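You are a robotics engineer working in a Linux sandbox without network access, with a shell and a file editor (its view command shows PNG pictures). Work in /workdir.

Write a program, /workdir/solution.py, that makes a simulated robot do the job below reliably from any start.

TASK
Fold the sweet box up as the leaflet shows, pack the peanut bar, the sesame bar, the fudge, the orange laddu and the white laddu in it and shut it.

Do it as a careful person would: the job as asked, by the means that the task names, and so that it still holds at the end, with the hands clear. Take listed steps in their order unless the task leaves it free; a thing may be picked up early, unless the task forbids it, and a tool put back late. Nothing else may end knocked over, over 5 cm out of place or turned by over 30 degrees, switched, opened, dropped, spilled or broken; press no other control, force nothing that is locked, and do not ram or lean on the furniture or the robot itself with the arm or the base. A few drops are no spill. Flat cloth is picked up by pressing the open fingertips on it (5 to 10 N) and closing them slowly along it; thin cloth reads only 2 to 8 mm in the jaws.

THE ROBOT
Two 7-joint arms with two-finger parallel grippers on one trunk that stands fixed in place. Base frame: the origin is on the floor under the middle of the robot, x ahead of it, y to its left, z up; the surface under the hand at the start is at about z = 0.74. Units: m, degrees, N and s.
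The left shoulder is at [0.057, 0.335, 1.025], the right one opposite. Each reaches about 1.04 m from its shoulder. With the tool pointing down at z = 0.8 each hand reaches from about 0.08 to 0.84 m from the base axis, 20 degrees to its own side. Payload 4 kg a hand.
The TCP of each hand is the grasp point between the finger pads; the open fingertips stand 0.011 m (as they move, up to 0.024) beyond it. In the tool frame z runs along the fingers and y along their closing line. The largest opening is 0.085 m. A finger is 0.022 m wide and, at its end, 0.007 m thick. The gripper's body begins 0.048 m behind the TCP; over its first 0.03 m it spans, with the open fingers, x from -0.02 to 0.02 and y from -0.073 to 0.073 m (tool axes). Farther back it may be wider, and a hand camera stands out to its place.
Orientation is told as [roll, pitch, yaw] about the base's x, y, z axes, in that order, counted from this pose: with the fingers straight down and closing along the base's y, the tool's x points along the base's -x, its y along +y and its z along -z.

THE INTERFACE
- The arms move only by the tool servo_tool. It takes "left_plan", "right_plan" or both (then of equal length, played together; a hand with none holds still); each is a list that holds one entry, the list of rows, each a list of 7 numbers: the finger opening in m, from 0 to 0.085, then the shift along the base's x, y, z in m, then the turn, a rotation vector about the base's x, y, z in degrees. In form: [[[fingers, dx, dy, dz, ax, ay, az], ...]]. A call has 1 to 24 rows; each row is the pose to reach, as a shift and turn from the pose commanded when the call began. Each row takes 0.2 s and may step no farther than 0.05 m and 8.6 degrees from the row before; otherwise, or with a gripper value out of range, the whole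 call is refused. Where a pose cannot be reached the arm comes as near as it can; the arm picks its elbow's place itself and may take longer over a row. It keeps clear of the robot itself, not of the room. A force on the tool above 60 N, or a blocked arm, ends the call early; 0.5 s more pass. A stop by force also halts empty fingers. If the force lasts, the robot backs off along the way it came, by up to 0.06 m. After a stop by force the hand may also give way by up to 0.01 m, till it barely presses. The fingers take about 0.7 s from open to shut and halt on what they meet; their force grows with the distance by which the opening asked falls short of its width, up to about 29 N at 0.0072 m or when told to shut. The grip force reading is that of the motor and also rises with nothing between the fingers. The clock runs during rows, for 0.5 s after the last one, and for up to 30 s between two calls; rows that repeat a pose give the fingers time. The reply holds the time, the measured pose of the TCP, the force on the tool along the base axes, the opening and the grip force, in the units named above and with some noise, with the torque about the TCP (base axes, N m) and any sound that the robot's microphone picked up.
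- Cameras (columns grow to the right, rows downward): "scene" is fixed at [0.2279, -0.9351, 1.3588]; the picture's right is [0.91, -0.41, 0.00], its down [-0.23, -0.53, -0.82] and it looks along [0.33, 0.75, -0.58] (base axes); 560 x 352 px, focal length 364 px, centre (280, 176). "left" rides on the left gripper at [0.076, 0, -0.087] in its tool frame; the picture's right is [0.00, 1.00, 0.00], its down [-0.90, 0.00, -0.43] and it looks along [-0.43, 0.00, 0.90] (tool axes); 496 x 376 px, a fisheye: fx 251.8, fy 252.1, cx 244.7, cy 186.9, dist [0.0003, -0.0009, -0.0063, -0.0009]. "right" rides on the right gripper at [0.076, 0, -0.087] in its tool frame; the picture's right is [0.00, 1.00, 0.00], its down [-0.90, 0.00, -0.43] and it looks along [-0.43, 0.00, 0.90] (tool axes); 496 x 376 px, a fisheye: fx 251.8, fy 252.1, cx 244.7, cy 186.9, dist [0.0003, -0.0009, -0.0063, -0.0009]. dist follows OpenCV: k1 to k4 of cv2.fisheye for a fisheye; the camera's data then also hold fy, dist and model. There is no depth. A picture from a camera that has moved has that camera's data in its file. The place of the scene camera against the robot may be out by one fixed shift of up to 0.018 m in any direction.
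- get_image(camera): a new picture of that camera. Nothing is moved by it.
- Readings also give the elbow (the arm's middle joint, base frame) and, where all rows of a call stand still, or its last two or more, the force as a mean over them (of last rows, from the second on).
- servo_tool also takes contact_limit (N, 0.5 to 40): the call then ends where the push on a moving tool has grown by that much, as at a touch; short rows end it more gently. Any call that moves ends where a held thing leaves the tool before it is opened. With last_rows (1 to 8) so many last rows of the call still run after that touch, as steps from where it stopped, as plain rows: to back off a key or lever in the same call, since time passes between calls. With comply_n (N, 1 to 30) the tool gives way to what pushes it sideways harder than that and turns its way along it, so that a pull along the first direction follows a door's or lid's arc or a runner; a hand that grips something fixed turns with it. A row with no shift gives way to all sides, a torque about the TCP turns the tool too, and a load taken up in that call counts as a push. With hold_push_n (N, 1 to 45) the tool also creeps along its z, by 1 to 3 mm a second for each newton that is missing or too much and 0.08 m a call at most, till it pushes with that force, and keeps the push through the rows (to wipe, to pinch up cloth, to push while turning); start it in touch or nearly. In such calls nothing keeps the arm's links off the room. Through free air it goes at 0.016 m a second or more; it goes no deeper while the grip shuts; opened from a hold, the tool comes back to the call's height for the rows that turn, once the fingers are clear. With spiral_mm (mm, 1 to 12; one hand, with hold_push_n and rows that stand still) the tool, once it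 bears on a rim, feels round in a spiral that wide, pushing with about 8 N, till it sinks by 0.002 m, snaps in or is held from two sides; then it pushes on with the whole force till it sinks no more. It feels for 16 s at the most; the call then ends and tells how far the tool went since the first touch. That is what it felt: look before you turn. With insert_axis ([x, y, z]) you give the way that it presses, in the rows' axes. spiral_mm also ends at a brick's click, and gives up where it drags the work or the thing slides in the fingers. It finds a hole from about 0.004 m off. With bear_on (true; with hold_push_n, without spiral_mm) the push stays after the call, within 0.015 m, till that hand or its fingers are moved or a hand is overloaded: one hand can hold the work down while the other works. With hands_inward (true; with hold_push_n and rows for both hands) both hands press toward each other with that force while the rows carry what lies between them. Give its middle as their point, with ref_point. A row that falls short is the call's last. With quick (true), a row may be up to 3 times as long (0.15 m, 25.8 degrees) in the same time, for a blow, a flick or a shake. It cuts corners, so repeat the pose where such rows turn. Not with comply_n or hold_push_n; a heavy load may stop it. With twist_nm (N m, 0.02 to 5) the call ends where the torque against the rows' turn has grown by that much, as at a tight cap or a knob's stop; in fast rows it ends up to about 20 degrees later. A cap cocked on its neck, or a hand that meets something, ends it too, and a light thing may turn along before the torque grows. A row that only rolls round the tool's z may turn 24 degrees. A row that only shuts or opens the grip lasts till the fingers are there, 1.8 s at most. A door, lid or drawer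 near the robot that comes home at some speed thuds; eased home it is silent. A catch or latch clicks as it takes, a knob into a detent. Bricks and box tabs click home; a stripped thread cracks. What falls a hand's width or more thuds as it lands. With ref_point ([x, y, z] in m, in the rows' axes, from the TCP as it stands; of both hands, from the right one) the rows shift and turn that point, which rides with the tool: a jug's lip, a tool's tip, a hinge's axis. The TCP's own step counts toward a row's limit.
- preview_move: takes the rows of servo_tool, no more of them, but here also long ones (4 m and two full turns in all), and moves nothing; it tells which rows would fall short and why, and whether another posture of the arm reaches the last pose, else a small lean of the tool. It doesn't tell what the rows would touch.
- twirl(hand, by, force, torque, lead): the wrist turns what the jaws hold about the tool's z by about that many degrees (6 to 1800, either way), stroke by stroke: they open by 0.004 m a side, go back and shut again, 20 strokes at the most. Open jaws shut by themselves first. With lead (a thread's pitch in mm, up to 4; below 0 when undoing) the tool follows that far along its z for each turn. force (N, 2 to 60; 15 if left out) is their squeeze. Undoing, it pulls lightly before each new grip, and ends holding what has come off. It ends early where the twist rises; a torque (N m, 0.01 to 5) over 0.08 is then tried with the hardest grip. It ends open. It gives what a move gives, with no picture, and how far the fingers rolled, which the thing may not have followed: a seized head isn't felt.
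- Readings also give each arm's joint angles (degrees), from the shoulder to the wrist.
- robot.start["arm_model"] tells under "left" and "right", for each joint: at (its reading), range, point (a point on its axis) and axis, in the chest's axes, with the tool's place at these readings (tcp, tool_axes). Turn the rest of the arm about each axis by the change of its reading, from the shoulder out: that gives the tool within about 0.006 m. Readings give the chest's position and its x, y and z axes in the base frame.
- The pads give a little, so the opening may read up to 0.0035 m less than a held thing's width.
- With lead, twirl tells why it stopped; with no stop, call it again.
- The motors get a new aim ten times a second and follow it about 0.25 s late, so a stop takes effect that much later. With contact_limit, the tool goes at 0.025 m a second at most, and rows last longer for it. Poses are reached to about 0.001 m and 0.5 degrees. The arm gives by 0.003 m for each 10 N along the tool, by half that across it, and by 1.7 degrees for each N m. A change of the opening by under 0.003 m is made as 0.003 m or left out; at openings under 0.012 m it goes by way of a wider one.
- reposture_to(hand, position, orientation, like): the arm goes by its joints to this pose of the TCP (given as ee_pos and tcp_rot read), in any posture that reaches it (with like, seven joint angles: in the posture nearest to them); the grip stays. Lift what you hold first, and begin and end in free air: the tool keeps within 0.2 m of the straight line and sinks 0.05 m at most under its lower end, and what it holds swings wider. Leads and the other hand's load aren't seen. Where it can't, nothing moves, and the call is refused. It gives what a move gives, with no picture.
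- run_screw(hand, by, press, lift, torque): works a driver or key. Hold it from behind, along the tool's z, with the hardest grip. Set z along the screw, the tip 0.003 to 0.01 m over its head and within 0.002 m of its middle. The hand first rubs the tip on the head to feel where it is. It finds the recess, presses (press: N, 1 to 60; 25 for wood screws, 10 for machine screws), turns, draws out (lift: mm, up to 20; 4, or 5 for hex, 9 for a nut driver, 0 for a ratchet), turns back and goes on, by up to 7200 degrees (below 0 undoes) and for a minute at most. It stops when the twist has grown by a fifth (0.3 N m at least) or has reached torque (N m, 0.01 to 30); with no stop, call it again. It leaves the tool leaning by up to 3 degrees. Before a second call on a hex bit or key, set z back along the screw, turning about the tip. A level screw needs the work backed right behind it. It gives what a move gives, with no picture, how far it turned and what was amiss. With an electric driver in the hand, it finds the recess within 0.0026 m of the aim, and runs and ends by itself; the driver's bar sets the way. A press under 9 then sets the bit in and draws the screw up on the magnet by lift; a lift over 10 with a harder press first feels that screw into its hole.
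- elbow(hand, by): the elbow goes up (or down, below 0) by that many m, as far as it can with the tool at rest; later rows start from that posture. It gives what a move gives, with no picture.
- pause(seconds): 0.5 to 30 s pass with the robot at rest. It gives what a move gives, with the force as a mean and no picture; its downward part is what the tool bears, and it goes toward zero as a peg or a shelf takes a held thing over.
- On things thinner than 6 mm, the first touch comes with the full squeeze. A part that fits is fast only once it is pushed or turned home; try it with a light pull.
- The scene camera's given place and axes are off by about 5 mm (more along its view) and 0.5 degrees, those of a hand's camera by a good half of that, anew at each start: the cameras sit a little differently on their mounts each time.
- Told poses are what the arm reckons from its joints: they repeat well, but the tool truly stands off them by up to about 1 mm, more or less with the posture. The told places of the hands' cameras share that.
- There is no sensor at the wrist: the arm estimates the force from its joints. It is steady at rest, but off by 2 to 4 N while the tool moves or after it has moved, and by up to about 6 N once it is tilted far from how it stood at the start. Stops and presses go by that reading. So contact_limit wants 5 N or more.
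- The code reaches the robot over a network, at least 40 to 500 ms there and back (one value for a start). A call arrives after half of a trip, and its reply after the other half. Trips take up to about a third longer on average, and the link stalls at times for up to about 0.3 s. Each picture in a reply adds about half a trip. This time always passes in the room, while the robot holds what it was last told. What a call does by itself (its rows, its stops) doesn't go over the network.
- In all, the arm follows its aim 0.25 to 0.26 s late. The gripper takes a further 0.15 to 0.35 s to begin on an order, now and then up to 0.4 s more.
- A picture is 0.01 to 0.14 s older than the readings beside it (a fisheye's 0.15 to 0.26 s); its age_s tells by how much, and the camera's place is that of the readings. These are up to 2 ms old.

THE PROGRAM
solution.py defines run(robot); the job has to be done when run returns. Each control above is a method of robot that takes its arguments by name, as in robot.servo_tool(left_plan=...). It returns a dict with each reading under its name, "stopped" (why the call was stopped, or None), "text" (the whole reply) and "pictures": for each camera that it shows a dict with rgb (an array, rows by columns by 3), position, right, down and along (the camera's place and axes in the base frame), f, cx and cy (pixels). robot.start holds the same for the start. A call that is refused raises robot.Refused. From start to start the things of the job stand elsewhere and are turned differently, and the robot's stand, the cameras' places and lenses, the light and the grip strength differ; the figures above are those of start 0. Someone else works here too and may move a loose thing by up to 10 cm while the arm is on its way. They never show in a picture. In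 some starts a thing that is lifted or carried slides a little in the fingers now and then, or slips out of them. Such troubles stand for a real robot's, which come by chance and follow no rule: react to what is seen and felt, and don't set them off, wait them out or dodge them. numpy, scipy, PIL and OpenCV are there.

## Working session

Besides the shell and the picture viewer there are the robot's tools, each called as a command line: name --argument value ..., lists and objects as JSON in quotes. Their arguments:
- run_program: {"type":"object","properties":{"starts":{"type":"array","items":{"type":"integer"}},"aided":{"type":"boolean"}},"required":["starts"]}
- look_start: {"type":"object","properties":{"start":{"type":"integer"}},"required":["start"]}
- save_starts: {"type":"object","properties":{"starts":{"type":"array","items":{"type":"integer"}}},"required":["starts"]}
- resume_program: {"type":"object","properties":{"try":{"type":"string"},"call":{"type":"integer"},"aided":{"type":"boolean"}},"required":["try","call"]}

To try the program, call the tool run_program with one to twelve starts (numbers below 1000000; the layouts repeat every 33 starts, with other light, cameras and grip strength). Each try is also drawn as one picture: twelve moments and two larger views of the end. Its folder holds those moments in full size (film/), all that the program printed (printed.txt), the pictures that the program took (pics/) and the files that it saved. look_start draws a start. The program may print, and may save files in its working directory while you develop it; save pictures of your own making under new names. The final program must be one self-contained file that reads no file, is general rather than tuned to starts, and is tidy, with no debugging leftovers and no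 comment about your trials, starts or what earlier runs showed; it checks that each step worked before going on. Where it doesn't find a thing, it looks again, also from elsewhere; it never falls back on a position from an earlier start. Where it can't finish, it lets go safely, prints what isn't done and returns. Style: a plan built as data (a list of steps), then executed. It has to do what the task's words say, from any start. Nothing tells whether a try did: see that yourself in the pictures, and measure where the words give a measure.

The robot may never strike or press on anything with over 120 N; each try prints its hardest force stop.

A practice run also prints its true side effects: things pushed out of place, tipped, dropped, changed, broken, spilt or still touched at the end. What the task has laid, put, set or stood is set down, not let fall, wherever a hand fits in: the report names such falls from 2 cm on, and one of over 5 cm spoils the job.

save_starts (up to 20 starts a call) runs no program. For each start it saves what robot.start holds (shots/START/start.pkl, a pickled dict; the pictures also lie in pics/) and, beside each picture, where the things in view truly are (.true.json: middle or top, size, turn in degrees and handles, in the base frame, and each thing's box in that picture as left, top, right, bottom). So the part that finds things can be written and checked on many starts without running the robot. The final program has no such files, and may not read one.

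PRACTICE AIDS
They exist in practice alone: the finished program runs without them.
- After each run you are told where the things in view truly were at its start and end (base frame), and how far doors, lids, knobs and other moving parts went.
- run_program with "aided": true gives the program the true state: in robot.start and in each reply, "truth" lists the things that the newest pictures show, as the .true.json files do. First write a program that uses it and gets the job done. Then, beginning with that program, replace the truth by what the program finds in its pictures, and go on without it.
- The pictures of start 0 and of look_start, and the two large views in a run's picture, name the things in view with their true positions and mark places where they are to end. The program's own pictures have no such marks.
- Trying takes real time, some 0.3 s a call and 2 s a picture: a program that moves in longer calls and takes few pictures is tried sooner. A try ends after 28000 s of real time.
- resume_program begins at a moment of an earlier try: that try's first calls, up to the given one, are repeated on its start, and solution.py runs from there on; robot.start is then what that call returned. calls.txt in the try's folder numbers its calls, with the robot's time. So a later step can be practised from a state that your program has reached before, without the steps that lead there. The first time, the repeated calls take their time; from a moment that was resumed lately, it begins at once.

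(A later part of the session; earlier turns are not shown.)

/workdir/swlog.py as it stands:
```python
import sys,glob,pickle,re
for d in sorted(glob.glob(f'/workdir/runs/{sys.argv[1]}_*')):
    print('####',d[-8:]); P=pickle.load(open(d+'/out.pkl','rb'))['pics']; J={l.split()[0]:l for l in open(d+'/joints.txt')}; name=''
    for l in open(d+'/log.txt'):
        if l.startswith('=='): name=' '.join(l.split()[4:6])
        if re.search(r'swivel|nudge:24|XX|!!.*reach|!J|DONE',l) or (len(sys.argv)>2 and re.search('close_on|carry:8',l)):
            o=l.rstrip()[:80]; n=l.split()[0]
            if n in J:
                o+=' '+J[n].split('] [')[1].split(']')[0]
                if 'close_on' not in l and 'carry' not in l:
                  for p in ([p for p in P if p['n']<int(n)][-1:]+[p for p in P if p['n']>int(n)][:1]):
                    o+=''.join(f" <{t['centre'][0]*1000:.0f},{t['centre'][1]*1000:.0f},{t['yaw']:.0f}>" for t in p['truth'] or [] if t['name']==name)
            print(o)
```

run_program --starts '[1029,1035,1042,1048,1050,1051,1062,1068,1075,1081,1083,1084]' --aided true

```text
start 1029: the program ran to its end; ended at 792 s after 418 calls; force stops 0; side effects: none; picture: runs/107_start1029/film.png
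truly, at the start (base frame, m): sweet box middle [0.632, -0.28, 0.741], turned 166.0 degrees; peanut bar middle [0.779, 0.12, 0.75], turned -14.0 degrees; sweet box inside top [0.632, -0.281, 0.743], turned 166.0 degrees; sesame bar middle [0.544, 0.156, 0.75], turned 136.0 degrees; fudge middle [0.58, -0.016, 0.751], turned -50.0 degrees; orange laddu middle [0.454, -0.078, 0.756], turned -30.0 degrees; white laddu middle [0.71, 0.001, 0.756], turned -29.0 degrees; sweet box right side middle [0.518, -0.252, 0.741], turned to 0.0 degrees (shut 90.0, open 0.0); sweet box right back ear middle [0.489, -0.37, 0.741], turned to 0.0 degrees (shut 90.0, open 0.0); sweet box right front ear middle [0.548, -0.133, 0.741], turned to -0.0 degrees (shut 90.0, open 0.0); sweet box back wall middle [0.603, -0.398, 0.741], turned to -0.0 degrees (shut 90.0, open 0.0); sweet box front wall middle [0.661, -0.161, 0.741], turned to -0.0 degrees (shut 90.0, open 0.0); sweet box right lid wing middle [0.47, -0.49, 0.741], turned to 0.0 degrees (shut 90.0, open 0.0); sweet box wall top middle [0.668, -0.133, 0.741], turned to -0.0 degrees (shut 90.0, open 0.0); sweet box inner wall middle [0.675, -0.105, 0.741], turned to 0.0 degrees (shut 90.0, open 0.0); sweet box lid middle [0.575, -0.512, 0.741], turned to 0.0 degrees (shut 90.0, open 0.0)
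truly, at the end (base frame, m): sweet box inside top [0.515, -0.156, 0.743], turned 180.0 degrees; sweet box wall top middle [0.515, -0.061, 0.793], turned to 88.7 degrees (shut 90.0, open 0.0); sweet box front wall middle [0.515, -0.058, 0.767], turned to 89.4 degrees (shut 90.0, open 0.0); sweet box inner wall middle [0.515, -0.065, 0.768], turned to 90.5 degrees (shut 90.0, open 0.0); sweet box lid flap middle [0.515, -0.069, 0.769], turned to 86.7 degrees (shut 90.0, open 0.0); sweet box back wall middle [0.515, -0.252, 0.767], turned to 87.7 degrees (shut 90.0, open 0.0); sweet box lid middle [0.515, -0.162, 0.791], turned to 93.1 degrees (shut 90.0, open 0.0); sweet box right lid wing middle [0.43, -0.158, 0.771], turned to 93.7 degrees (shut 90.0, open 0.0); sweet box right side middle [0.423, -0.155, 0.767], turned to 89.4 degrees (shut 90.0, open 0.0); sweet box left lid wing middle [0.602, -0.159, 0.771], turned to 90.6 degrees (shut 90.0, open 0.0); sweet box left side middle [0.607, -0.155, 0.767], turned to 89.4 degrees (shut 90.0, open 0.0); leaflet middle [0.93, -0.199, 0.873], turned -104.0 degrees
truly, parts that move: sweet box right side turns from 90 (shut) to 0 (open) degrees: 0 at the start, 0 to 161.6 on the way, 89.4 at the end; sweet box right back ear turns from 90 (shut) to 0 (open) degrees: 0 at the start, -78.9 to 172 on the way, 90.1 at the end; sweet box right front ear turns from 90 (shut) to 0 (open) degrees: -0 at the start, -78.9 to 134.2 on the way, 89.6 at the end; sweet box back wall turns from 90 (shut) to 0 (open) degrees: -0 at the start, -0.4 to 90.5 on the way, 87.7 at the end; sweet box front wall turns from 90 (shut) to 0 (open) degrees: -0 at the start, -0 to 91.8 on the way, 89.4 at the end; sweet box right lid wing turns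 from 90 (shut) to 0 (open) degrees: 0 at the start, 0 to 172 on the way, 93.7 at the end; sweet box wall top turns from 90 (shut) to 0 (open) degrees: -0 at the start, -0 to 91.5 on the way, 88.7 at the end; sweet box inner wall turns from 90 (shut) to 0 (open) degrees: 0 at the start, 0 to 119.2 on the way, 90.5 at the end

start 1035: the program ran to its end; ended at 727 s after 388 calls; force stops 0; side effects: none; picture: runs/107_start1035/film.png
truly, at the start (base frame, m): sweet box middle [0.61, -0.121, 0.741], turned -166.0 degrees; peanut bar middle [0.764, 0.16, 0.75], turned 173.0 degrees; sweet box inside top [0.61, -0.123, 0.743], turned -166.0 degrees; sesame bar middle [0.612, 0.336, 0.75], turned 102.0 degrees; fudge middle [0.662, 0.15, 0.751], turned 88.0 degrees; orange laddu middle [0.57, 0.168, 0.756], turned -120.0 degrees; white laddu middle [0.795, 0.31, 0.756], turned -38.0 degrees; sweet box right front ear middle [0.466, -0.031, 0.741], turned to -0.0 degrees (shut 90.0, open 0.0); sweet box right side middle [0.496, -0.15, 0.741], turned to 0.0 degrees (shut 90.0, open 0.0); sweet box front wall middle [0.579, -0.002, 0.741], turned to -0.0 degrees (shut 90.0, open 0.0); sweet box wall top middle [0.572, 0.025, 0.741], turned to -0.0 degrees (shut 90.0, open 0.0); sweet box right back ear middle [0.526, -0.268, 0.741], turned to 0.0 degrees (shut 90.0, open 0.0); sweet box inner wall middle [0.565, 0.053, 0.741], turned to 0.0 degrees (shut 90.0, open 0.0); sweet box back wall middle [0.64, -0.239, 0.741], turned to -0.0 degrees (shut 90.0, open 0.0); sweet box left front ear middle [0.693, 0.027, 0.741], turned to -0.0 degrees (shut 90.0, open 0.0); sweet box left side middle [0.723, -0.092, 0.741], turned to 0.0 degrees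 (shut 90.0, open 0.0)
truly, at the end (base frame, m): sweet box inside top [0.565, -0.108, 0.743], turned 180.0 degrees; sweet box wall top middle [0.566, -0.013, 0.793], turned to 87.3 degrees (shut 90.0, open 0.0); sweet box front wall middle [0.566, -0.009, 0.767], turned to 89.4 degrees (shut 90.0, open 0.0); sweet box lid flap middle [0.566, -0.021, 0.77], turned to 86.8 degrees (shut 90.0, open 0.0); sweet box inner wall middle [0.566, -0.016, 0.768], turned to 91.9 degrees (shut 90.0, open 0.0); sweet box back wall middle [0.565, -0.204, 0.767], turned to 87.6 degrees (shut 90.0, open 0.0); sweet box lid middle [0.565, -0.113, 0.792], turned to 92.9 degrees (shut 90.0, open 0.0); sweet box right lid wing middle [0.479, -0.11, 0.772], turned to 93.4 degrees (shut 90.0, open 0.0); sweet box right side middle [0.473, -0.106, 0.767], turned to 89.3 degrees (shut 90.0, open 0.0); sweet box left lid wing middle [0.652, -0.11, 0.771], turned to 90.7 degrees (shut 90.0, open 0.0); sweet box left side middle [0.657, -0.107, 0.767], turned to 89.3 degrees (shut 90.0, open 0.0); leaflet middle [0.923, -0.04, 0.873], turned -95.0 degrees
truly, parts that move: sweet box right front ear turns from 90 (shut) to 0 (open) degrees: -0 at the start, -78.9 to 133.8 on the way, 89.6 at the end; sweet box right side turns from 90 (shut) to 0 (open) degrees: 0 at the start, 0 to 161.4 on the way, 89.3 at the end; sweet box front wall turns from 90 (shut) to 0 (open) degrees: -0 at the start, -0 to 91.8 on the way, 89.4 at the end; sweet box wall top turns from 90 (shut) to 0 (open) degrees: -0 at the start, -0 to 90.1 on the way, 87.3 at the end; sweet box right back ear turns from 90 (shut) to 0 (open) degrees: 0 at the start, -78.9 to 172 on the way, 89.6 at the end; sweet box inner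 wall turns from 90 (shut) to 0 (open) degrees: 0 at the start, 0 to 121.2 on the way, 91.9 at the end; sweet box back wall turns from 90 (shut) to 0 (open) degrees: -0 at the start, -0.9 to 90.5 on the way, 87.6 at the end; sweet box left front ear turns from 90 (shut) to 0 (open) degrees: -0 at the start, -75.2 to 132.5 on the way, 89.6 at the end

start 1042: the program ran to its end; ended at 593 s after 366 calls; force stops 0; side effects: none; picture: runs/107_start1042/film.png
truly, at the start (base frame, m): sweet box middle [0.613, -0.16, 0.741], turned 179.0 degrees; peanut bar middle [0.688, 0.139, 0.75], turned -86.0 degrees; sweet box inside top [0.613, -0.162, 0.743], turned 179.0 degrees; sesame bar middle [0.655, 0.297, 0.75], turned -92.0 degrees; fudge middle [0.493, 0.278, 0.751], turned 94.0 degrees; orange laddu middle [0.519, 0.138, 0.756], turned 178.0 degrees; white laddu middle [0.795, 0.105, 0.756], turned 117.0 degrees; sweet box right side middle [0.496, -0.158, 0.741], turned to 0.0 degrees (shut 90.0, open 0.0); sweet box right front ear middle [0.498, -0.036, 0.741], turned to -0.0 degrees (shut 90.0, open 0.0); sweet box front wall middle [0.615, -0.038, 0.741], turned to -0.0 degrees (shut 90.0, open 0.0); sweet box wall top middle [0.615, -0.009, 0.741], turned to -0.0 degrees (shut 90.0, open 0.0); sweet box right back ear middle [0.495, -0.28, 0.741], turned to 0.0 degrees (shut 90.0, open 0.0); sweet box inner wall middle [0.616, 0.02, 0.741], turned to 0.0 degrees (shut 90.0, open 0.0); sweet box back wall middle [0.612, -0.282, 0.741], turned to -0.0 degrees (shut 90.0, open 0.0); sweet box left side middle [0.73, -0.162, 0.741], turned to 0.0 degrees (shut 90.0, open 0.0); sweet box left front ear middle [0.732, -0.039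, 0.741], turned to -0.0 degrees (shut 90.0, open 0.0)
truly, at the end (base frame, m): sweet box inside top [0.517, -0.158, 0.743], turned -180.0 degrees; sweet box wall top middle [0.516, -0.063, 0.793], turned to 90.1 degrees (shut 90.0, open 0.0); sweet box front wall middle [0.516, -0.059, 0.767], turned to 89.4 degrees (shut 90.0, open 0.0); sweet box inner wall middle [0.516, -0.066, 0.767], turned to 89.1 degrees (shut 90.0, open 0.0); sweet box lid flap middle [0.516, -0.071, 0.768], turned to 87.4 degrees (shut 90.0, open 0.0); sweet box back wall middle [0.517, -0.253, 0.767], turned to 88.5 degrees (shut 90.0, open 0.0); sweet box lid middle [0.517, -0.162, 0.791], turned to 92.6 degrees (shut 90.0, open 0.0); sweet box right lid wing middle [0.43, -0.16, 0.771], turned to 92.2 degrees (shut 90.0, open 0.0); sweet box right side middle [0.425, -0.157, 0.767], turned to 89.4 degrees (shut 90.0, open 0.0); sweet box left lid wing middle [0.604, -0.159, 0.771], turned to 89.3 degrees (shut 90.0, open 0.0); sweet box left side middle [0.608, -0.156, 0.767], turned to 89.4 degrees (shut 90.0, open 0.0)
truly, parts that move: sweet box right side turns from 90 (shut) to 0 (open) degrees: 0 at the start, 0 to 161.5 on the way, 89.4 at the end; sweet box right front ear turns from 90 (shut) to 0 (open) degrees: -0 at the start, -78.9 to 132.3 on the way, 89.6 at the end; sweet box front wall turns from 90 (shut) to 0 (open) degrees: -0 at the start, -0 to 91.4 on the way, 89.4 at the end; sweet box wall top turns from 90 (shut) to 0 (open) degrees: -0 at the start, -0 to 92.1 on the way, 90.1 at the end; sweet box right back ear turns from 90 (shut) to 0 (open) degrees: 0 at the start, -78.9 to 172 on the way, 89.5 at the end; sweet box inner wall turns from 90 (shut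) to 0 (open) degrees: 0 at the start, 0 to 116.2 on the way, 89.1 at the end; sweet box back wall turns from 90 (shut) to 0 (open) degrees: -0 at the start, -0.9 to 90.5 on the way, 88.5 at the end; sweet box left side turns from 90 (shut) to 0 (open) degrees: 0 at the start, 0 to 160.6 on the way, 89.4 at the end

start 1048: the program ran to its end; ended at 654 s after 428 calls; force stops 0; side effects: none; picture: runs/107_start1048/film.png
truly, at the start (base frame, m): sweet box middle [0.649, -0.227, 0.741], turned -180.0 degrees; peanut bar middle [0.791, 0.273, 0.75], turned 2.0 degrees; sweet box inside top [0.649, -0.228, 0.743], turned -180.0 degrees; sesame bar middle [0.796, 0.085, 0.75], turned 179.0 degrees; fudge middle [0.968, 0.068, 0.751], turned -98.0 degrees; orange laddu middle [0.728, 0.105, 0.756], turned -65.0 degrees; white laddu middle [0.714, 0.24, 0.756], turned 57.0 degrees; sweet box right side middle [0.532, -0.227, 0.741], turned to 0.0 degrees (shut 90.0, open 0.0); sweet box right back ear middle [0.533, -0.349, 0.741], turned to 0.0 degrees (shut 90.0, open 0.0); sweet box right front ear middle [0.531, -0.105, 0.741], turned to -0.0 degrees (shut 90.0, open 0.0); sweet box back wall middle [0.65, -0.349, 0.741], turned to -0.0 degrees (shut 90.0, open 0.0); sweet box front wall middle [0.648, -0.104, 0.741], turned to -0.0 degrees (shut 90.0, open 0.0); sweet box wall top middle [0.648, -0.075, 0.741], turned to -0.0 degrees (shut 90.0, open 0.0); sweet box inner wall middle [0.648, -0.047, 0.741], turned to 0.0 degrees (shut 90.0, open 0.0); sweet box right lid wing middle [0.544, -0.47, 0.741], turned to 0.0 degrees (shut 90.0, open 0.0); sweet box left side middle [0.766, -0.226, 0.741], turned to 0.0 degrees (shut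 90.0, open 0.0)
truly, at the end (base frame, m): sweet box inside top [0.585, -0.082, 0.743], turned 180.0 degrees; sweet box wall top middle [0.586, 0.013, 0.793], turned to 87.2 degrees (shut 90.0, open 0.0); sweet box front wall middle [0.586, 0.016, 0.767], turned to 89.4 degrees (shut 90.0, open 0.0); sweet box inner wall middle [0.586, 0.009, 0.768], turned to 92.0 degrees (shut 90.0, open 0.0); sweet box lid flap middle [0.586, 0.005, 0.768], turned to 86.3 degrees (shut 90.0, open 0.0); sweet box back wall middle [0.585, -0.178, 0.767], turned to 87.6 degrees (shut 90.0, open 0.0); sweet box lid middle [0.585, -0.087, 0.791], turned to 93.4 degrees (shut 90.0, open 0.0); sweet box right lid wing middle [0.499, -0.084, 0.771], turned to 91.2 degrees (shut 90.0, open 0.0); sweet box right side middle [0.494, -0.08, 0.767], turned to 89.4 degrees (shut 90.0, open 0.0); sweet box left lid wing middle [0.673, -0.085, 0.771], turned to 88.8 degrees (shut 90.0, open 0.0); sweet box left side middle [0.677, -0.081, 0.767], turned to 89.4 degrees (shut 90.0, open 0.0)
truly, parts that move: sweet box right side turns from 90 (shut) to 0 (open) degrees: 0 at the start, 0 to 161.4 on the way, 89.4 at the end; sweet box right back ear turns from 90 (shut) to 0 (open) degrees: 0 at the start, -78.9 to 172 on the way, 89.6 at the end; sweet box right front ear turns from 90 (shut) to 0 (open) degrees: -0 at the start, -78.9 to 133.1 on the way, 89.6 at the end; sweet box back wall turns from 90 (shut) to 0 (open) degrees: -0 at the start, -1.5 to 90.5 on the way, 87.6 at the end; sweet box front wall turns from 90 (shut) to 0 (open) degrees: -0 at the start, -0 to 92 on the way, 89.4 at the end; sweet box wall top turns from 90 (shut) to 0 (open) degrees: -0 at the start,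 -0 to 90.1 on the way, 87.2 at the end; sweet box inner wall turns from 90 (shut) to 0 (open) degrees: 0 at the start, 0 to 121.4 on the way, 92 at the end; sweet box right lid wing turns from 90 (shut) to 0 (open) degrees: 0 at the start, 0 to 172 on the way, 91.2 at the end

start 1050: the program ran to its end; ended at 740 s after 394 calls; force stops 0; side effects: none; picture: runs/107_start1050/film.png
truly, at the start (base frame, m): sweet box middle [0.573, -0.265, 0.741], turned 179.0 degrees; peanut bar middle [0.648, 0.063, 0.75], turned 45.0 degrees; sweet box inside top [0.573, -0.267, 0.743], turned 179.0 degrees; sesame bar middle [0.775, -0.005, 0.75], turned 148.0 degrees; fudge middle [0.547, 0.063, 0.751], turned 117.0 degrees; orange laddu middle [0.558, 0.239, 0.756], turned 4.0 degrees; white laddu middle [0.826, 0.159, 0.756], turned -86.0 degrees; sweet box right front ear middle [0.458, -0.14, 0.741], turned to -0.0 degrees (shut 90.0, open 0.0); sweet box right side middle [0.455, -0.263, 0.741], turned to 0.0 degrees (shut 90.0, open 0.0); sweet box front wall middle [0.575, -0.143, 0.741], turned to -0.0 degrees (shut 90.0, open 0.0); sweet box wall top middle [0.576, -0.114, 0.741], turned to -0.0 degrees (shut 90.0, open 0.0); sweet box inner wall middle [0.576, -0.086, 0.741], turned to 0.0 degrees (shut 90.0, open 0.0); sweet box right back ear middle [0.453, -0.385, 0.741], turned to 0.0 degrees (shut 90.0, open 0.0); sweet box back wall middle [0.57, -0.388, 0.741], turned to -0.0 degrees (shut 90.0, open 0.0); sweet box left front ear middle [0.692, -0.145, 0.741], turned to -0.0 degrees (shut 90.0, open 0.0); sweet box left side middle [0.69, -0.268, 0.741], turned to 0.0 degrees (shut 90.0, open 0.0)
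truly, at the end (base frame, m): sweet box inside top [0.517, -0.156, 0.743], turned 180.0 degrees; sweet box wall top middle [0.517, -0.06, 0.793], turned to 88.1 degrees (shut 90.0, open 0.0); sweet box front wall middle [0.517, -0.057, 0.767], turned to 89.4 degrees (shut 90.0, open 0.0); sweet box inner wall middle [0.517, -0.064, 0.768], turned to 91.0 degrees (shut 90.0, open 0.0); sweet box lid flap middle [0.517, -0.068, 0.768], turned to 86.9 degrees (shut 90.0, open 0.0); sweet box back wall middle [0.516, -0.251, 0.767], turned to 88.0 degrees (shut 90.0, open 0.0); sweet box lid middle [0.517, -0.161, 0.791], turned to 92.9 degrees (shut 90.0, open 0.0); sweet box right lid wing middle [0.432, -0.157, 0.771], turned to 96.0 degrees (shut 90.0, open 0.0); sweet box right side middle [0.425, -0.154, 0.767], turned to 89.4 degrees (shut 90.0, open 0.0); sweet box left lid wing middle [0.604, -0.158, 0.771], turned to 89.9 degrees (shut 90.0, open 0.0); sweet box left side middle [0.608, -0.154, 0.767], turned to 89.4 degrees (shut 90.0, open 0.0); leaflet middle [0.924, -0.293, 0.873], turned -81.0 degrees
truly, parts that move: sweet box right front ear turns from 90 (shut) to 0 (open) degrees: -0 at the start, -78.9 to 133.6 on the way, 89.6 at the end; sweet box right side turns from 90 (shut) to 0 (open) degrees: 0 at the start, 0 to 161.6 on the way, 89.4 at the end; sweet box front wall turns from 90 (shut) to 0 (open) degrees: -0 at the start, -0 to 91.7 on the way, 89.4 at the end; sweet box wall top turns from 90 (shut) to 0 (open) degrees: -0 at the start, -0 to 90.8 on the way, 88.1 at the end; sweet box inner wall turns from 90 (shut) to 0 (open) degrees: 0 at the start, 0 to 120.4 on the way, 91 at the end; sweet box right back ear turns from 90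 (shut) to 0 (open) degrees: 0 at the start, -78.9 to 172 on the way, 89.7 at the end; sweet box back wall turns from 90 (shut) to 0 (open) degrees: -0 at the start, -1.5 to 90.5 on the way, 88 at the end; sweet box left front ear turns from 90 (shut) to 0 (open) degrees: -0 at the start, -77.6 to 133.8 on the way, 89.6 at the end

start 1051: the program ran to its end; ended at 730 s after 406 calls; force stops 0; side effects: none; picture: runs/107_start1051/film.png
truly, at the start (base frame, m): sweet box middle [0.578, -0.043, 0.741], turned -175.0 degrees; peanut bar middle [0.718, 0.148, 0.75], turned 42.0 degrees; sweet box inside top [0.578, -0.045, 0.743], turned -175.0 degrees; sesame bar middle [0.894, 0.159, 0.75], turned -14.0 degrees; fudge middle [0.773, 0.291, 0.751], turned 177.0 degrees; orange laddu middle [0.611, 0.351, 0.756], turned -93.0 degrees; white laddu middle [0.564, 0.218, 0.756], turned 1.0 degrees; sweet box inner wall middle [0.561, 0.136, 0.741], turned to 0.0 degrees (shut 90.0, open 0.0); sweet box wall top middle [0.564, 0.107, 0.741], turned to -0.0 degrees (shut 90.0, open 0.0); sweet box front wall middle [0.567, 0.078, 0.741], turned to -0.0 degrees (shut 90.0, open 0.0); sweet box right side middle [0.462, -0.054, 0.741], turned to 0.0 degrees (shut 90.0, open 0.0); sweet box right back ear middle [0.473, -0.176, 0.741], turned to 0.0 degrees (shut 90.0, open 0.0); sweet box left front ear middle [0.683, 0.09, 0.741], turned to -0.0 degrees (shut 90.0, open 0.0); sweet box right front ear middle [0.45, 0.068, 0.741], turned to -0.0 degrees (shut 90.0, open 0.0); sweet box back wall middle [0.59, -0.165, 0.741], turned to -0.0 degrees (shut 90.0, open 0.0); sweet box right lid wing middle [0.495, -0.295, 0.741], turned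 to 0.0 degrees (shut 90.0, open 0.0)
truly, at the end (base frame, m): sweet box inside top [0.518, -0.156, 0.743], turned 180.0 degrees; sweet box wall top middle [0.519, -0.061, 0.793], turned to 88.4 degrees (shut 90.0, open 0.0); sweet box front wall middle [0.519, -0.058, 0.767], turned to 89.4 degrees (shut 90.0, open 0.0); sweet box lid flap middle [0.519, -0.069, 0.769], turned to 88.3 degrees (shut 90.0, open 0.0); sweet box inner wall middle [0.519, -0.065, 0.768], turned to 90.8 degrees (shut 90.0, open 0.0); sweet box back wall middle [0.517, -0.252, 0.767], turned to 89.0 degrees (shut 90.0, open 0.0); sweet box left front ear middle [0.581, -0.062, 0.767], turned to 89.6 degrees (shut 90.0, open 0.0); sweet box lid middle [0.518, -0.16, 0.791], turned to 91.7 degrees (shut 90.0, open 0.0); sweet box right lid wing middle [0.431, -0.157, 0.771], turned to 90.9 degrees (shut 90.0, open 0.0); sweet box right side middle [0.426, -0.154, 0.767], turned to 89.3 degrees (shut 90.0, open 0.0); sweet box left lid wing middle [0.605, -0.158, 0.771], turned to 89.5 degrees (shut 90.0, open 0.0); sweet box left side middle [0.61, -0.155, 0.767], turned to 89.3 degrees (shut 90.0, open 0.0); leaflet middle [0.913, -0.148, 0.873], turned -104.0 degrees
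truly, parts that move: sweet box inner wall turns from 90 (shut) to 0 (open) degrees: 0 at the start, 0 to 120.3 on the way, 90.8 at the end; sweet box wall top turns from 90 (shut) to 0 (open) degrees: -0 at the start, -0 to 91.3 on the way, 88.4 at the end; sweet box front wall turns from 90 (shut) to 0 (open) degrees: -0 at the start, -0 to 91.9 on the way, 89.4 at the end; sweet box right side turns from 90 (shut) to 0 (open) degrees: 0 at the start, 0 to 161.4 on the way, 89.3 at the end; sweet box right back ear turns from 90 (shut) to 0 (open) degrees: 0 at the start, -78.9 to 172 on the way, 89.5 at the end; sweet box left front ear turns from 90 (shut) to 0 (open) degrees: -0 at the start, -78.3 to 133.7 on the way, 89.6 at the end; sweet box right front ear turns from 90 (shut) to 0 (open) degrees: -0 at the start, -78.9 to 134 on the way, 89.6 at the end; sweet box back wall turns from 90 (shut) to 0 (open) degrees: -0 at the start, -1.3 to 90.5 on the way, 89 at the end

start 1062: the program ran to its end; ended at 996 s after 494 calls; force stops 0; side effects: none; picture: runs/107_start1062/film.png
truly, at the start (base frame, m): sweet box middle [0.632, -0.28, 0.741], turned 166.0 degrees; peanut bar middle [0.779, 0.12, 0.75], turned -14.0 degrees; sweet box inside top [0.632, -0.281, 0.743], turned 166.0 degrees; sesame bar middle [0.544, 0.156, 0.75], turned 136.0 degrees; fudge middle [0.58, -0.016, 0.751], turned -50.0 degrees; orange laddu middle [0.454, -0.078, 0.756], turned -30.0 degrees; white laddu middle [0.71, 0.001, 0.756], turned -29.0 degrees; sweet box right side middle [0.518, -0.252, 0.741], turned to 0.0 degrees (shut 90.0, open 0.0); sweet box right front ear middle [0.548, -0.133, 0.741], turned to -0.0 degrees (shut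 90.0, open 0.0); sweet box right back ear middle [0.489, -0.37, 0.741], turned to 0.0 degrees (shut 90.0, open 0.0); sweet box front wall middle [0.661, -0.161, 0.741], turned to -0.0 degrees (shut 90.0, open 0.0); sweet box wall top middle [0.668, -0.133, 0.741], turned to -0.0 degrees (shut 90.0, open 0.0); sweet box back wall middle [0.603, -0.398, 0.741], turned to -0.0 degrees (shut 90.0, open 0.0); sweet box inner wall middle [0.675, -0.105, 0.741], turned to 0.0 degrees (shut 90.0, open 0.0); sweet box left side middle [0.746, -0.308, 0.741], turned to 0.0 degrees (shut 90.0, open 0.0); sweet box right lid wing middle [0.47, -0.49, 0.741], turned to 0.0 degrees (shut 90.0, open 0.0)
truly, at the end (base frame, m): sweet box inside top [0.518, -0.154, 0.743], turned -180.0 degrees; sweet box wall top middle [0.518, -0.059, 0.792], turned to 93.0 degrees (shut 90.0, open 0.0); sweet box front wall middle [0.518, -0.056, 0.767], turned to 89.5 degrees (shut 90.0, open 0.0); sweet box inner wall middle [0.518, -0.063, 0.767], turned to 86.2 degrees (shut 90.0, open 0.0); sweet box lid flap middle [0.518, -0.067, 0.769], turned to 86.4 degrees (shut 90.0, open 0.0); sweet box back wall middle [0.518, -0.25, 0.767], turned to 87.6 degrees (shut 90.0, open 0.0); sweet box lid middle [0.518, -0.16, 0.791], turned to 93.3 degrees (shut 90.0, open 0.0); sweet box right lid wing middle [0.432, -0.157, 0.771], turned to 93.3 degrees (shut 90.0, open 0.0); sweet box right side middle [0.427, -0.153, 0.767], turned to 89.7 degrees (shut 90.0, open 0.0); sweet box left lid wing middle [0.605, -0.156, 0.771], turned to 90.2 degrees (shut 90.0, open 0.0); sweet box left side middle [0.61, -0.153, 0.767], turned to 89.7 degrees (shut 90.0, open 0.0); leaflet middle [0.93, -0.199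, 0.873], turned -104.0 degrees
truly, parts that move: sweet box right side turns from 90 (shut) to 0 (open) degrees: 0 at the start, 0 to 161.5 on the way, 89.7 at the end; sweet box right front ear turns from 90 (shut) to 0 (open) degrees: -0 at the start, -78.9 to 132.9 on the way, 89.6 at the end; sweet box right back ear turns from 90 (shut) to 0 (open) degrees: 0 at the start, -78.9 to 172 on the way, 89.4 at the end; sweet box front wall turns from 90 (shut) to 0 (open) degrees: -0 at the start, -0 to 91.4 on the way, 89.5 at the end; sweet box wall top turns from 90 (shut) to 0 (open) degrees: -0 at the start, -0 to 94.6 on the way, 93 at the end; sweet box back wall turns from 90 (shut) to 0 (open) degrees: -0 at the start, -0.6 to 90.5 on the way, 87.6 at the end; sweet box inner wall turns from 90 (shut) to 0 (open) degrees: 0 at the start, 0 to 110.1 on the way, 86.2 at the end; sweet box left side turns from 90 (shut) to 0 (open) degrees: 0 at the start, 0 to 161 on the way, 89.7 at the end

start 1068: the program ran to its end; ended at 673 s after 402 calls; force stops 0; side effects: none; picture: runs/107_start1068/film.png
truly, at the start (base frame, m): sweet box middle [0.61, -0.121, 0.741], turned -166.0 degrees; peanut bar middle [0.764, 0.16, 0.75], turned 173.0 degrees; sweet box inside top [0.61, -0.123, 0.743], turned -166.0 degrees; sesame bar middle [0.612, 0.336, 0.75], turned 102.0 degrees; fudge middle [0.662, 0.15, 0.751], turned 88.0 degrees; orange laddu middle [0.57, 0.168, 0.756], turned -120.0 degrees; white laddu middle [0.795, 0.31, 0.756], turned -38.0 degrees; sweet box right side middle [0.496, -0.15, 0.741], turned to 0.0 degrees (shut 90.0, open 0.0); sweet box right front ear middle [0.466, -0.031, 0.741], turned to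 -0.0 degrees (shut 90.0, open 0.0); sweet box front wall middle [0.579, -0.002, 0.741], turned to -0.0 degrees (shut 90.0, open 0.0); sweet box right back ear middle [0.526, -0.268, 0.741], turned to 0.0 degrees (shut 90.0, open 0.0); sweet box wall top middle [0.572, 0.025, 0.741], turned to -0.0 degrees (shut 90.0, open 0.0); sweet box inner wall middle [0.565, 0.053, 0.741], turned to 0.0 degrees (shut 90.0, open 0.0); sweet box back wall middle [0.64, -0.239, 0.741], turned to -0.0 degrees (shut 90.0, open 0.0); sweet box left side middle [0.723, -0.092, 0.741], turned to 0.0 degrees (shut 90.0, open 0.0); sweet box left front ear middle [0.693, 0.027, 0.741], turned to -0.0 degrees (shut 90.0, open 0.0)
truly, at the end (base frame, m): sweet box inside top [0.568, -0.099, 0.743], turned 179.0 degrees; sweet box wall top middle [0.569, -0.004, 0.793], turned to 87.1 degrees (shut 90.0, open 0.0); sweet box front wall middle [0.569, 0.0, 0.767], turned to 89.4 degrees (shut 90.0, open 0.0); sweet box inner wall middle [0.569, -0.007, 0.768], turned to 92.0 degrees (shut 90.0, open 0.0); sweet box lid flap middle [0.569, -0.012, 0.768], turned to 86.7 degrees (shut 90.0, open 0.0); sweet box back wall middle [0.566, -0.195, 0.767], turned to 87.9 degrees (shut 90.0, open 0.0); sweet box lid middle [0.568, -0.104, 0.791], turned to 93.1 degrees (shut 90.0, open 0.0); sweet box right lid wing middle [0.482, -0.1, 0.771], turned to 94.6 degrees (shut 90.0, open 0.0); sweet box right side middle [0.476, -0.096, 0.767], turned to 89.4 degrees (shut 90.0, open 0.0); sweet box left lid wing middle [0.655, -0.102, 0.771], turned to 89.3 degrees (shut 90.0, open 0.0); sweet box left side middle [0.66, -0.098, 0.767], turned to 89.4 degrees (shut 90.0, open 0.0); leaflet middle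 [0.923, -0.04, 0.873], turned -95.0 degrees
truly, parts that move: sweet box right side turns from 90 (shut) to 0 (open) degrees: 0 at the start, 0 to 161.5 on the way, 89.4 at the end; sweet box right front ear turns from 90 (shut) to 0 (open) degrees: -0 at the start, -78.9 to 132.7 on the way, 89.6 at the end; sweet box front wall turns from 90 (shut) to 0 (open) degrees: -0 at the start, -0 to 92 on the way, 89.4 at the end; sweet box right back ear turns from 90 (shut) to 0 (open) degrees: 0 at the start, -78.9 to 172 on the way, 89.5 at the end; sweet box wall top turns from 90 (shut) to 0 (open) degrees: -0 at the start, -0 to 89.8 on the way, 87.1 at the end; sweet box inner wall turns from 90 (shut) to 0 (open) degrees: 0 at the start, 0 to 120.8 on the way, 92 at the end; sweet box back wall turns from 90 (shut) to 0 (open) degrees: -0 at the start, -1.2 to 90.5 on the way, 87.9 at the end; sweet box left side turns from 90 (shut) to 0 (open) degrees: 0 at the start, 0 to 160.7 on the way, 89.4 at the end

start 1075: the program ran to its end; ended at 654 s after 368 calls; force stops 0; side effects: none; picture: runs/107_start1075/film.png
truly, at the start (base frame, m): sweet box middle [0.613, -0.16, 0.741], turned 179.0 degrees; peanut bar middle [0.688, 0.139, 0.75], turned -86.0 degrees; sweet box inside top [0.613, -0.162, 0.743], turned 179.0 degrees; sesame bar middle [0.655, 0.297, 0.75], turned -92.0 degrees; fudge middle [0.493, 0.278, 0.751], turned 94.0 degrees; orange laddu middle [0.519, 0.138, 0.756], turned 178.0 degrees; white laddu middle [0.795, 0.105, 0.756], turned 117.0 degrees; sweet box right side middle [0.496, -0.158, 0.741], turned to 0.0 degrees (shut 90.0, open 0.0); sweet box right front ear middle [0.498, -0.036, 0.741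], turned to -0.0 degrees (shut 90.0, open 0.0); sweet box front wall middle [0.615, -0.038, 0.741], turned to -0.0 degrees (shut 90.0, open 0.0); sweet box wall top middle [0.615, -0.009, 0.741], turned to -0.0 degrees (shut 90.0, open 0.0); sweet box right back ear middle [0.495, -0.28, 0.741], turned to 0.0 degrees (shut 90.0, open 0.0); sweet box back wall middle [0.612, -0.282, 0.741], turned to -0.0 degrees (shut 90.0, open 0.0); sweet box inner wall middle [0.616, 0.02, 0.741], turned to 0.0 degrees (shut 90.0, open 0.0); sweet box left side middle [0.73, -0.162, 0.741], turned to 0.0 degrees (shut 90.0, open 0.0); sweet box left front ear middle [0.732, -0.039, 0.741], turned to -0.0 degrees (shut 90.0, open 0.0)
truly, at the end (base frame, m): sweet box middle [0.518, -0.158, 0.741], turned -180.0 degrees; sweet box inside top [0.518, -0.16, 0.743], turned -180.0 degrees; sweet box wall top middle [0.518, -0.065, 0.793], turned to 89.0 degrees (shut 90.0, open 0.0); sweet box front wall middle [0.518, -0.061, 0.767], turned to 89.4 degrees (shut 90.0, open 0.0); sweet box inner wall middle [0.518, -0.069, 0.768], turned to 90.2 degrees (shut 90.0, open 0.0); sweet box lid flap middle [0.518, -0.073, 0.768], turned to 86.3 degrees (shut 90.0, open 0.0); sweet box back wall middle [0.518, -0.256, 0.767], turned to 87.6 degrees (shut 90.0, open 0.0); sweet box left front ear middle [0.581, -0.065, 0.767], turned to 89.6 degrees (shut 90.0, open 0.0); sweet box lid middle [0.518, -0.165, 0.791], turned to 93.5 degrees (shut 90.0, open 0.0); sweet box right side middle [0.427, -0.158, 0.767], turned to 89.4 degrees (shut 90.0, open 0.0); sweet box left lid wing middle [0.605, -0.162, 0.771], turned to 89.8 degrees (shut 90.0, open 0.0); sweet box left side middle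 [0.61, -0.158, 0.767], turned to 89.4 degrees (shut 90.0, open 0.0)
truly, parts that move: sweet box right side turns from 90 (shut) to 0 (open) degrees: 0 at the start, 0 to 161.5 on the way, 89.4 at the end; sweet box right front ear turns from 90 (shut) to 0 (open) degrees: -0 at the start, -78.9 to 134.7 on the way, 89.6 at the end; sweet box front wall turns from 90 (shut) to 0 (open) degrees: -0 at the start, -0 to 92 on the way, 89.4 at the end; sweet box wall top turns from 90 (shut) to 0 (open) degrees: -0 at the start, -0 to 91.6 on the way, 89 at the end; sweet box right back ear turns from 90 (shut) to 0 (open) degrees: 0 at the start, -78.9 to 172 on the way, 89.5 at the end; sweet box back wall turns from 90 (shut) to 0 (open) degrees: -0 at the start, -1.1 to 90.5 on the way, 87.6 at the end; sweet box inner wall turns from 90 (shut) to 0 (open) degrees: 0 at the start, 0 to 120.5 on the way, 90.2 at the end; sweet box left side turns from 90 (shut) to 0 (open) degrees: 0 at the start, 0 to 160.6 on the way, 89.4 at the end

start 1081: the program ran to its end; ended at 749 s after 424 calls; force stops 0; side effects: none; picture: runs/107_start1081/film.png
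truly, at the start (base frame, m): sweet box middle [0.649, -0.227, 0.741], turned -180.0 degrees; peanut bar middle [0.791, 0.273, 0.75], turned 2.0 degrees; sweet box inside top [0.649, -0.228, 0.743], turned -180.0 degrees; sesame bar middle [0.796, 0.085, 0.75], turned 179.0 degrees; fudge middle [0.968, 0.068, 0.751], turned -98.0 degrees; orange laddu middle [0.728, 0.105, 0.756], turned -65.0 degrees; white laddu middle [0.714, 0.24, 0.756], turned 57.0 degrees; sweet box right front ear middle [0.531, -0.105, 0.741], turned to -0.0 degrees (shut 90.0, open 0.0); sweet box right side middle [0.532, -0.227, 0.741], turned to 0.0 degrees (shut 90.0, open 0.0); sweet box front wall middle [0.648, -0.104, 0.741], turned to -0.0 degrees (shut 90.0, open 0.0); sweet box wall top middle [0.648, -0.075, 0.741], turned to -0.0 degrees (shut 90.0, open 0.0); sweet box right back ear middle [0.533, -0.349, 0.741], turned to 0.0 degrees (shut 90.0, open 0.0); sweet box inner wall middle [0.648, -0.047, 0.741], turned to 0.0 degrees (shut 90.0, open 0.0); sweet box back wall middle [0.65, -0.349, 0.741], turned to -0.0 degrees (shut 90.0, open 0.0)
truly, at the end (base frame, m): sweet box inside top [0.588, -0.078, 0.743], turned 179.0 degrees; sweet box wall top middle [0.589, 0.018, 0.793], turned to 87.0 degrees (shut 90.0, open 0.0); sweet box front wall middle [0.589, 0.021, 0.767], turned to 89.4 degrees (shut 90.0, open 0.0); sweet box inner wall middle [0.589, 0.014, 0.768], turned to 92.2 degrees (shut 90.0, open 0.0); sweet box lid flap middle [0.589, 0.009, 0.769], turned to 86.5 degrees (shut 90.0, open 0.0); sweet box back wall middle [0.587, -0.174, 0.767], turned to 87.6 degrees (shut 90.0, open 0.0); sweet box lid middle [0.588, -0.083, 0.791], turned to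 93.2 degrees (shut 90.0, open 0.0); sweet box right lid wing middle [0.502, -0.079, 0.771], turned to 92.4 degrees (shut 90.0, open 0.0); sweet box right side middle [0.497, -0.075, 0.767], turned to 89.4 degrees (shut 90.0, open 0.0); sweet box left lid wing middle [0.675, -0.081, 0.771], turned to 89.6 degrees (shut 90.0, open 0.0); sweet box left side middle [0.68, -0.077, 0.767], turned to 89.4 degrees (shut 90.0, open 0.0)
truly, parts that move: sweet box right front ear turns from 90 (shut) to 0 (open) degrees: -0 at the start, -78.1 to 133.3 on the way, 89.6 at the end; sweet box right side turns from 90 (shut) to 0 (open) degrees: 0 at the start, 0 to 161.3 on the way, 89.4 at the end; sweet box front wall turns from 90 (shut) to 0 (open) degrees: -0 at the start, -0 to 92.1 on the way, 89.4 at the end; sweet box wall top turns from 90 (shut) to 0 (open) degrees: -0 at the start, -0 to 89.5 on the way, 87 at the end; sweet box right back ear turns from 90 (shut) to 0 (open) degrees: 0 at the start, -78.1 to 172 on the way, 89.6 at the end; sweet box inner wall turns from 90 (shut) to 0 (open) degrees: 0 at the start, 0 to 121.3 on the way, 92.2 at the end; sweet box back wall turns from 90 (shut) to 0 (open) degrees: -0 at the start, -1.6 to 90.5 on the way, 87.6 at the end; sweet box right lid wing turns from 90 (shut) to 0 (open) degrees: 0 at the start, 0 to 172 on the way, 92.4 at the end

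start 1083: the program ran to its end; ended at 696 s after 393 calls; force stops 0; side effects: none; picture: runs/107_start1083/film.png
truly, at the start (base frame, m): sweet box middle [0.573, -0.265, 0.741], turned 179.0 degrees; peanut bar middle [0.648, 0.063, 0.75], turned 45.0 degrees; sweet box inside top [0.573, -0.267, 0.743], turned 179.0 degrees; sesame bar middle [0.775, -0.005, 0.75], turned 148.0 degrees; fudge middle [0.547, 0.063, 0.751], turned 117.0 degrees; orange laddu middle [0.558, 0.239, 0.756], turned 4.0 degrees; white laddu middle [0.826, 0.159, 0.756], turned -86.0 degrees; sweet box right side middle [0.455, -0.263, 0.741], turned to 0.0 degrees (shut 90.0, open 0.0); sweet box right back ear middle [0.453, -0.385, 0.741], turned to 0.0 degrees (shut 90.0, open 0.0); sweet box right front ear middle [0.458, -0.14, 0.741], turned to -0.0 degrees (shut 90.0, open 0.0); sweet box back wall middle [0.57, -0.388, 0.741], turned to -0.0 degrees (shut 90.0, open 0.0); sweet box front wall middle [0.575, -0.143, 0.741], turned to -0.0 degrees (shut 90.0, open 0.0); sweet box wall top middle [0.576, -0.114, 0.741], turned to -0.0 degrees (shut 90.0, open 0.0); sweet box inner wall middle [0.576, -0.086, 0.741], turned to 0.0 degrees (shut 90.0, open 0.0); sweet box right lid wing middle [0.46, -0.506, 0.741], turned to 0.0 degrees (shut 90.0, open 0.0); sweet box left side middle [0.69, -0.268, 0.741], turned to 0.0 degrees (shut 90.0, open 0.0)
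truly, at the end (base frame, m): sweet box inside top [0.52, -0.158, 0.743], turned 179.0 degrees; sweet box wall top middle [0.521, -0.063, 0.793], turned to 89.2 degrees (shut 90.0, open 0.0); sweet box front wall middle [0.521, -0.059, 0.767], turned to 89.4 degrees (shut 90.0, open 0.0); sweet box inner wall middle [0.521, -0.067, 0.767], turned to 90.0 degrees (shut 90.0, open 0.0); sweet box lid flap middle [0.521, -0.071, 0.769], turned to 87.2 degrees (shut 90.0, open 0.0); sweet box back wall middle [0.518, -0.254, 0.767], turned to 88.2 degrees (shut 90.0, open 0.0); sweet box lid middle [0.52, -0.163, 0.791], turned to 92.6 degrees (shut 90.0, open 0.0); sweet box right lid wing middle [0.434, -0.158, 0.771], turned to 94.3 degrees (shut 90.0, open 0.0); sweet box right side middle [0.428, -0.155, 0.767], turned to 89.4 degrees (shut 90.0, open 0.0); sweet box left lid wing middle [0.607, -0.161, 0.771], turned to 89.5 degrees (shut 90.0, open 0.0); sweet box left side middle [0.611, -0.157, 0.767], turned to 89.4 degrees (shut 90.0, open 0.0); leaflet middle [0.924, -0.293, 0.873], turned -81.0 degrees
truly, parts that move: sweet box right side turns from 90 (shut) to 0 (open) degrees: 0 at the start, 0 to 161.4 on the way, 89.4 at the end; sweet box right back ear turns from 90 (shut) to 0 (open) degrees: 0 at the start, -78.9 to 172 on the way, 89.5 at the end; sweet box right front ear turns from 90 (shut) to 0 (open) degrees: -0 at the start, -78.9 to 133.1 on the way, 89.6 at the end; sweet box back wall turns from 90 (shut) to 0 (open) degrees: -0 at the start, -0.7 to 90.5 on the way, 88.2 at the end; sweet box front wall turns from 90 (shut) to 0 (open) degrees: -0 at the start, -0 to 91.7 on the way, 89.4 at the end; sweet box wall top turns from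 90 (shut) to 0 (open) degrees: -0 at the start, -0 to 91.9 on the way, 89.2 at the end; sweet box inner wall turns from 90 (shut) to 0 (open) degrees: 0 at the start, 0 to 120.7 on the way, 90 at the end; sweet box right lid wing turns from 90 (shut) to 0 (open) degrees: 0 at the start, 0 to 172 on the way, 94.3 at the end

start 1084: the program ran to its end; ended at 651 s after 417 calls; force stops 0; side effects: none; picture: runs/107_start1084/film.png
truly, at the start (base frame, m): sweet box middle [0.578, -0.043, 0.741], turned -175.0 degrees; peanut bar middle [0.718, 0.148, 0.75], turned 42.0 degrees; sweet box inside top [0.578, -0.045, 0.743], turned -175.0 degrees; sesame bar middle [0.894, 0.159, 0.75], turned -14.0 degrees; fudge middle [0.773, 0.291, 0.751], turned 177.0 degrees; orange laddu middle [0.611, 0.351, 0.756], turned -93.0 degrees; white laddu middle [0.564, 0.218, 0.756], turned 1.0 degrees; sweet box right side middle [0.462, -0.054, 0.741], turned to 0.0 degrees (shut 90.0, open 0.0); sweet box back wall middle [0.59, -0.165, 0.741], turned to -0.0 degrees (shut 90.0, open 0.0); sweet box right back ear middle [0.473, -0.176, 0.741], turned to 0.0 degrees (shut 90.0, open 0.0); sweet box left side middle [0.695, -0.032, 0.741], turned to 0.0 degrees (shut 90.0, open 0.0); sweet box left back ear middle [0.706, -0.153, 0.741], turned to 0.0 degrees (shut 90.0, open 0.0); sweet box front wall middle [0.567, 0.078, 0.741], turned to -0.0 degrees (shut 90.0, open 0.0); sweet box right front ear middle [0.45, 0.068, 0.741], turned to -0.0 degrees (shut 90.0, open 0.0); sweet box lid middle [0.601, -0.281, 0.741], turned to 0.0 degrees (shut 90.0, open 0.0); sweet box right lid wing middle [0.495, -0.295, 0.741], turned to 0.0 degrees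 (shut 90.0, open 0.0)
truly, at the end (base frame, m): sweet box inside top [0.519, -0.153, 0.743], turned 179.0 degrees; sweet box wall top middle [0.52, -0.058, 0.793], turned to 89.7 degrees (shut 90.0, open 0.0); sweet box front wall middle [0.52, -0.055, 0.767], turned to 89.4 degrees (shut 90.0, open 0.0); sweet box inner wall middle [0.52, -0.062, 0.767], turned to 89.5 degrees (shut 90.0, open 0.0); sweet box lid flap middle [0.52, -0.066, 0.769], turned to 86.5 degrees (shut 90.0, open 0.0); sweet box back wall middle [0.519, -0.249, 0.767], turned to 87.6 degrees (shut 90.0, open 0.0); sweet box lid middle [0.519, -0.159, 0.791], turned to 93.2 degrees (shut 90.0, open 0.0); sweet box right lid wing middle [0.433, -0.155, 0.771], turned to 92.4 degrees (shut 90.0, open 0.0); sweet box right side middle [0.428, -0.151, 0.767], turned to 89.4 degrees (shut 90.0, open 0.0); sweet box left lid wing middle [0.607, -0.156, 0.771], turned to 89.1 degrees (shut 90.0, open 0.0); sweet box left side middle [0.611, -0.152, 0.767], turned to 89.4 degrees (shut 90.0, open 0.0); leaflet middle [0.913, -0.148, 0.873], turned -104.0 degrees
truly, parts that move: sweet box right side turns from 90 (shut) to 0 (open) degrees: 0 at the start, 0 to 161.5 on the way, 89.4 at the end; sweet box back wall turns from 90 (shut) to 0 (open) degrees: -0 at the start, -0.8 to 90.5 on the way, 87.6 at the end; sweet box right back ear turns from 90 (shut) to 0 (open) degrees: 0 at the start, -78.9 to 172 on the way, 89.5 at the end; sweet box left side turns from 90 (shut) to 0 (open) degrees: 0 at the start, 0 to 161 on the way, 89.4 at the end; sweet box left back ear turns from 90 (shut) to 0 (open) degrees: 0 at the start, -77.2 to 172 on the way, 89.5 at the end; sweet box front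 wall turns from 90 (shut) to 0 (open) degrees: -0 at the start, -0 to 91.8 on the way, 89.4 at the end; sweet box right front ear turns from 90 (shut) to 0 (open) degrees: -0 at the start, -78.9 to 133.5 on the way, 89.6 at the end; sweet box lid turns from 90 (shut) to 0 (open) degrees: 0 at the start, -1.4 to 93.2 on the way, 93.2 at the end
```

```bash
cd /workdir && cp tmp/solution_104.py solution.py && python3 swlog.py 107; grep -h "close_on" runs/107_*/log.txt | awk '{print $6}' | sort | uniq -c | sort -k2 -V | tr '\n' ' '
```

```text
#### tart1029
  310 swivel:8 t577 L260,277,90 777, 120, 90, 206, -4, 9 <779,120,-14> <775,119,-49>
== DONE t 791
#### tart1035
!J 2 left 124 -42 77 94 41 96 134
!J 3 left 124 -42 77 94 41 96 134
  282 swivel:8 t515 L194,272,89 763, 160, 89, 34, -6, 8 <764,160,173> <761,160,139>
== DONE t 725
#### tart1042
== DONE t 592
#### tart1048
!J 179 right -61 61 -41 121 -32 7 -13
!J 262 right 42 63 10 28 32 117 -28
  279 swivel:8 t409 L204,356,89 792, 273, 89, 42, -7, 7 <791,273,2> <790,271,-33>
  318 swivel:8 t481 L211,164,90 798, 82, 90, 139, -16, 1 <796,85,179> <795,85,-145>
!J 329 left 13 46 -4 101 18 8 -16
!J 357 left 29 50 20 119 14 -39 -23
!J 359 left 29 54 20 118 12 -43 -22
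!J 360 left 29 44 19 118 17 -32 -24
== DONE t 653
#### tart1050
  296 nudge:24 t538 L127,186,65 fl(-2 -1 -3) 644, 29, 65, 155, -18, 9 <775,-5,148> <757,0,142>
  304 swivel:8 t557 L242,157,90 758, 0, 90, 182, -13, 10 <757,0,142> <755,1,107>
== DONE t 739
#### tart1051
  289 nudge:24 t492 L238,320,65 760, 161, 65, 168, -34, 7 <894,159,-14> <800,174,-30>
  299 swivel:8 t515 L278,333,91 800, 173, 91, 290, -9, -4 <800,174,-30> <799,175,6>
  307 swivel:8 t537 L276,333,90 798, 174, 90, 46, -7, 7 <799,175,6> <798,174,-29>
  315 swivel:8 t558 L275,333,90 797, 174, 90, 291, -9, -4 <798,174,-29> <797,176,7>
!J 324 left 3 45 -8 109 -21 -12 24
!J 326 left 2 49 -9 109 -20 -16 24
!J 327 left 6 40 -4 107 -22 -6 24
== DONE t 729
#### tart1062
  315 swivel:8 t602 L258,280,90 778, 121, 90, 206, -5, 9 <779,120,-14> <775,120,-48>
XX 380 pack the peanut bar: the peanut bar has slipped out of the fingers
== DONE t 995
#### tart1068
  283 swivel:8 t463 L191,262,90 763, 161, 90, 34, -6, 8 <764,160,173> <762,160,140>
XX 314 pack the sesame bar: the sesame bar has been moved
== DONE t 672
#### tart1075
== DONE t 653
#### tart1081
!J 178 right -61 61 -41 121 -34 7 -11
!J 262 right 42 64 10 26 32 118 -27
  279 swivel:8 t481 L199,354,90 791, 273, 90, 44, -7, 7 <791,273,2> <789,272,-31>
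  317 swivel:8 t560 L208,165,90 797, 84, 90, 139, -16, 1 <796,85,179> <794,86,-145>
!J 356 left 29 50 20 119 14 -39 -23
!J 358 left 29 54 19 118 13 -43 -23
!J 359 left 28 44 18 118 16 -32 -23
== DONE t 748
#### tart1083
  292 nudge:24 t504 L125,189,64 644, 30, 64, 155, -18, 8 <775,-5,148> <762,0,146>
  300 swivel:8 t524 L248,161,89 767, 2, 89, 186, -26, 7 <762,0,146> <762,-1,111>
== DONE t 695
#### tart1084
  297 nudge:24 t454 L237,315,66 760, 160, 66, 168, -34, 7 <894,159,-14> <877,161,-23>
!J 304 left 15 46 1 93 5 6 -7
  304 nudge:24 t469 L215,319,66 738, 164, 66, 168, -34, 7 <877,161,-23> <844,167,-31>
  314 swivel:8 t491 L327,324,70 851, 168, 70, 189, -38, 4 <844,167,-31> <846,166,-67>
  315 swivel:8 t492 L328,324,89 852, 168, 89, 189, -38, 4 <844,167,-31> <846,166,-67>
== DONE t 650
     18 g0      63 g1      39 g2       5 g3       1 g20       1 g21       1 g22       1 g23 
```

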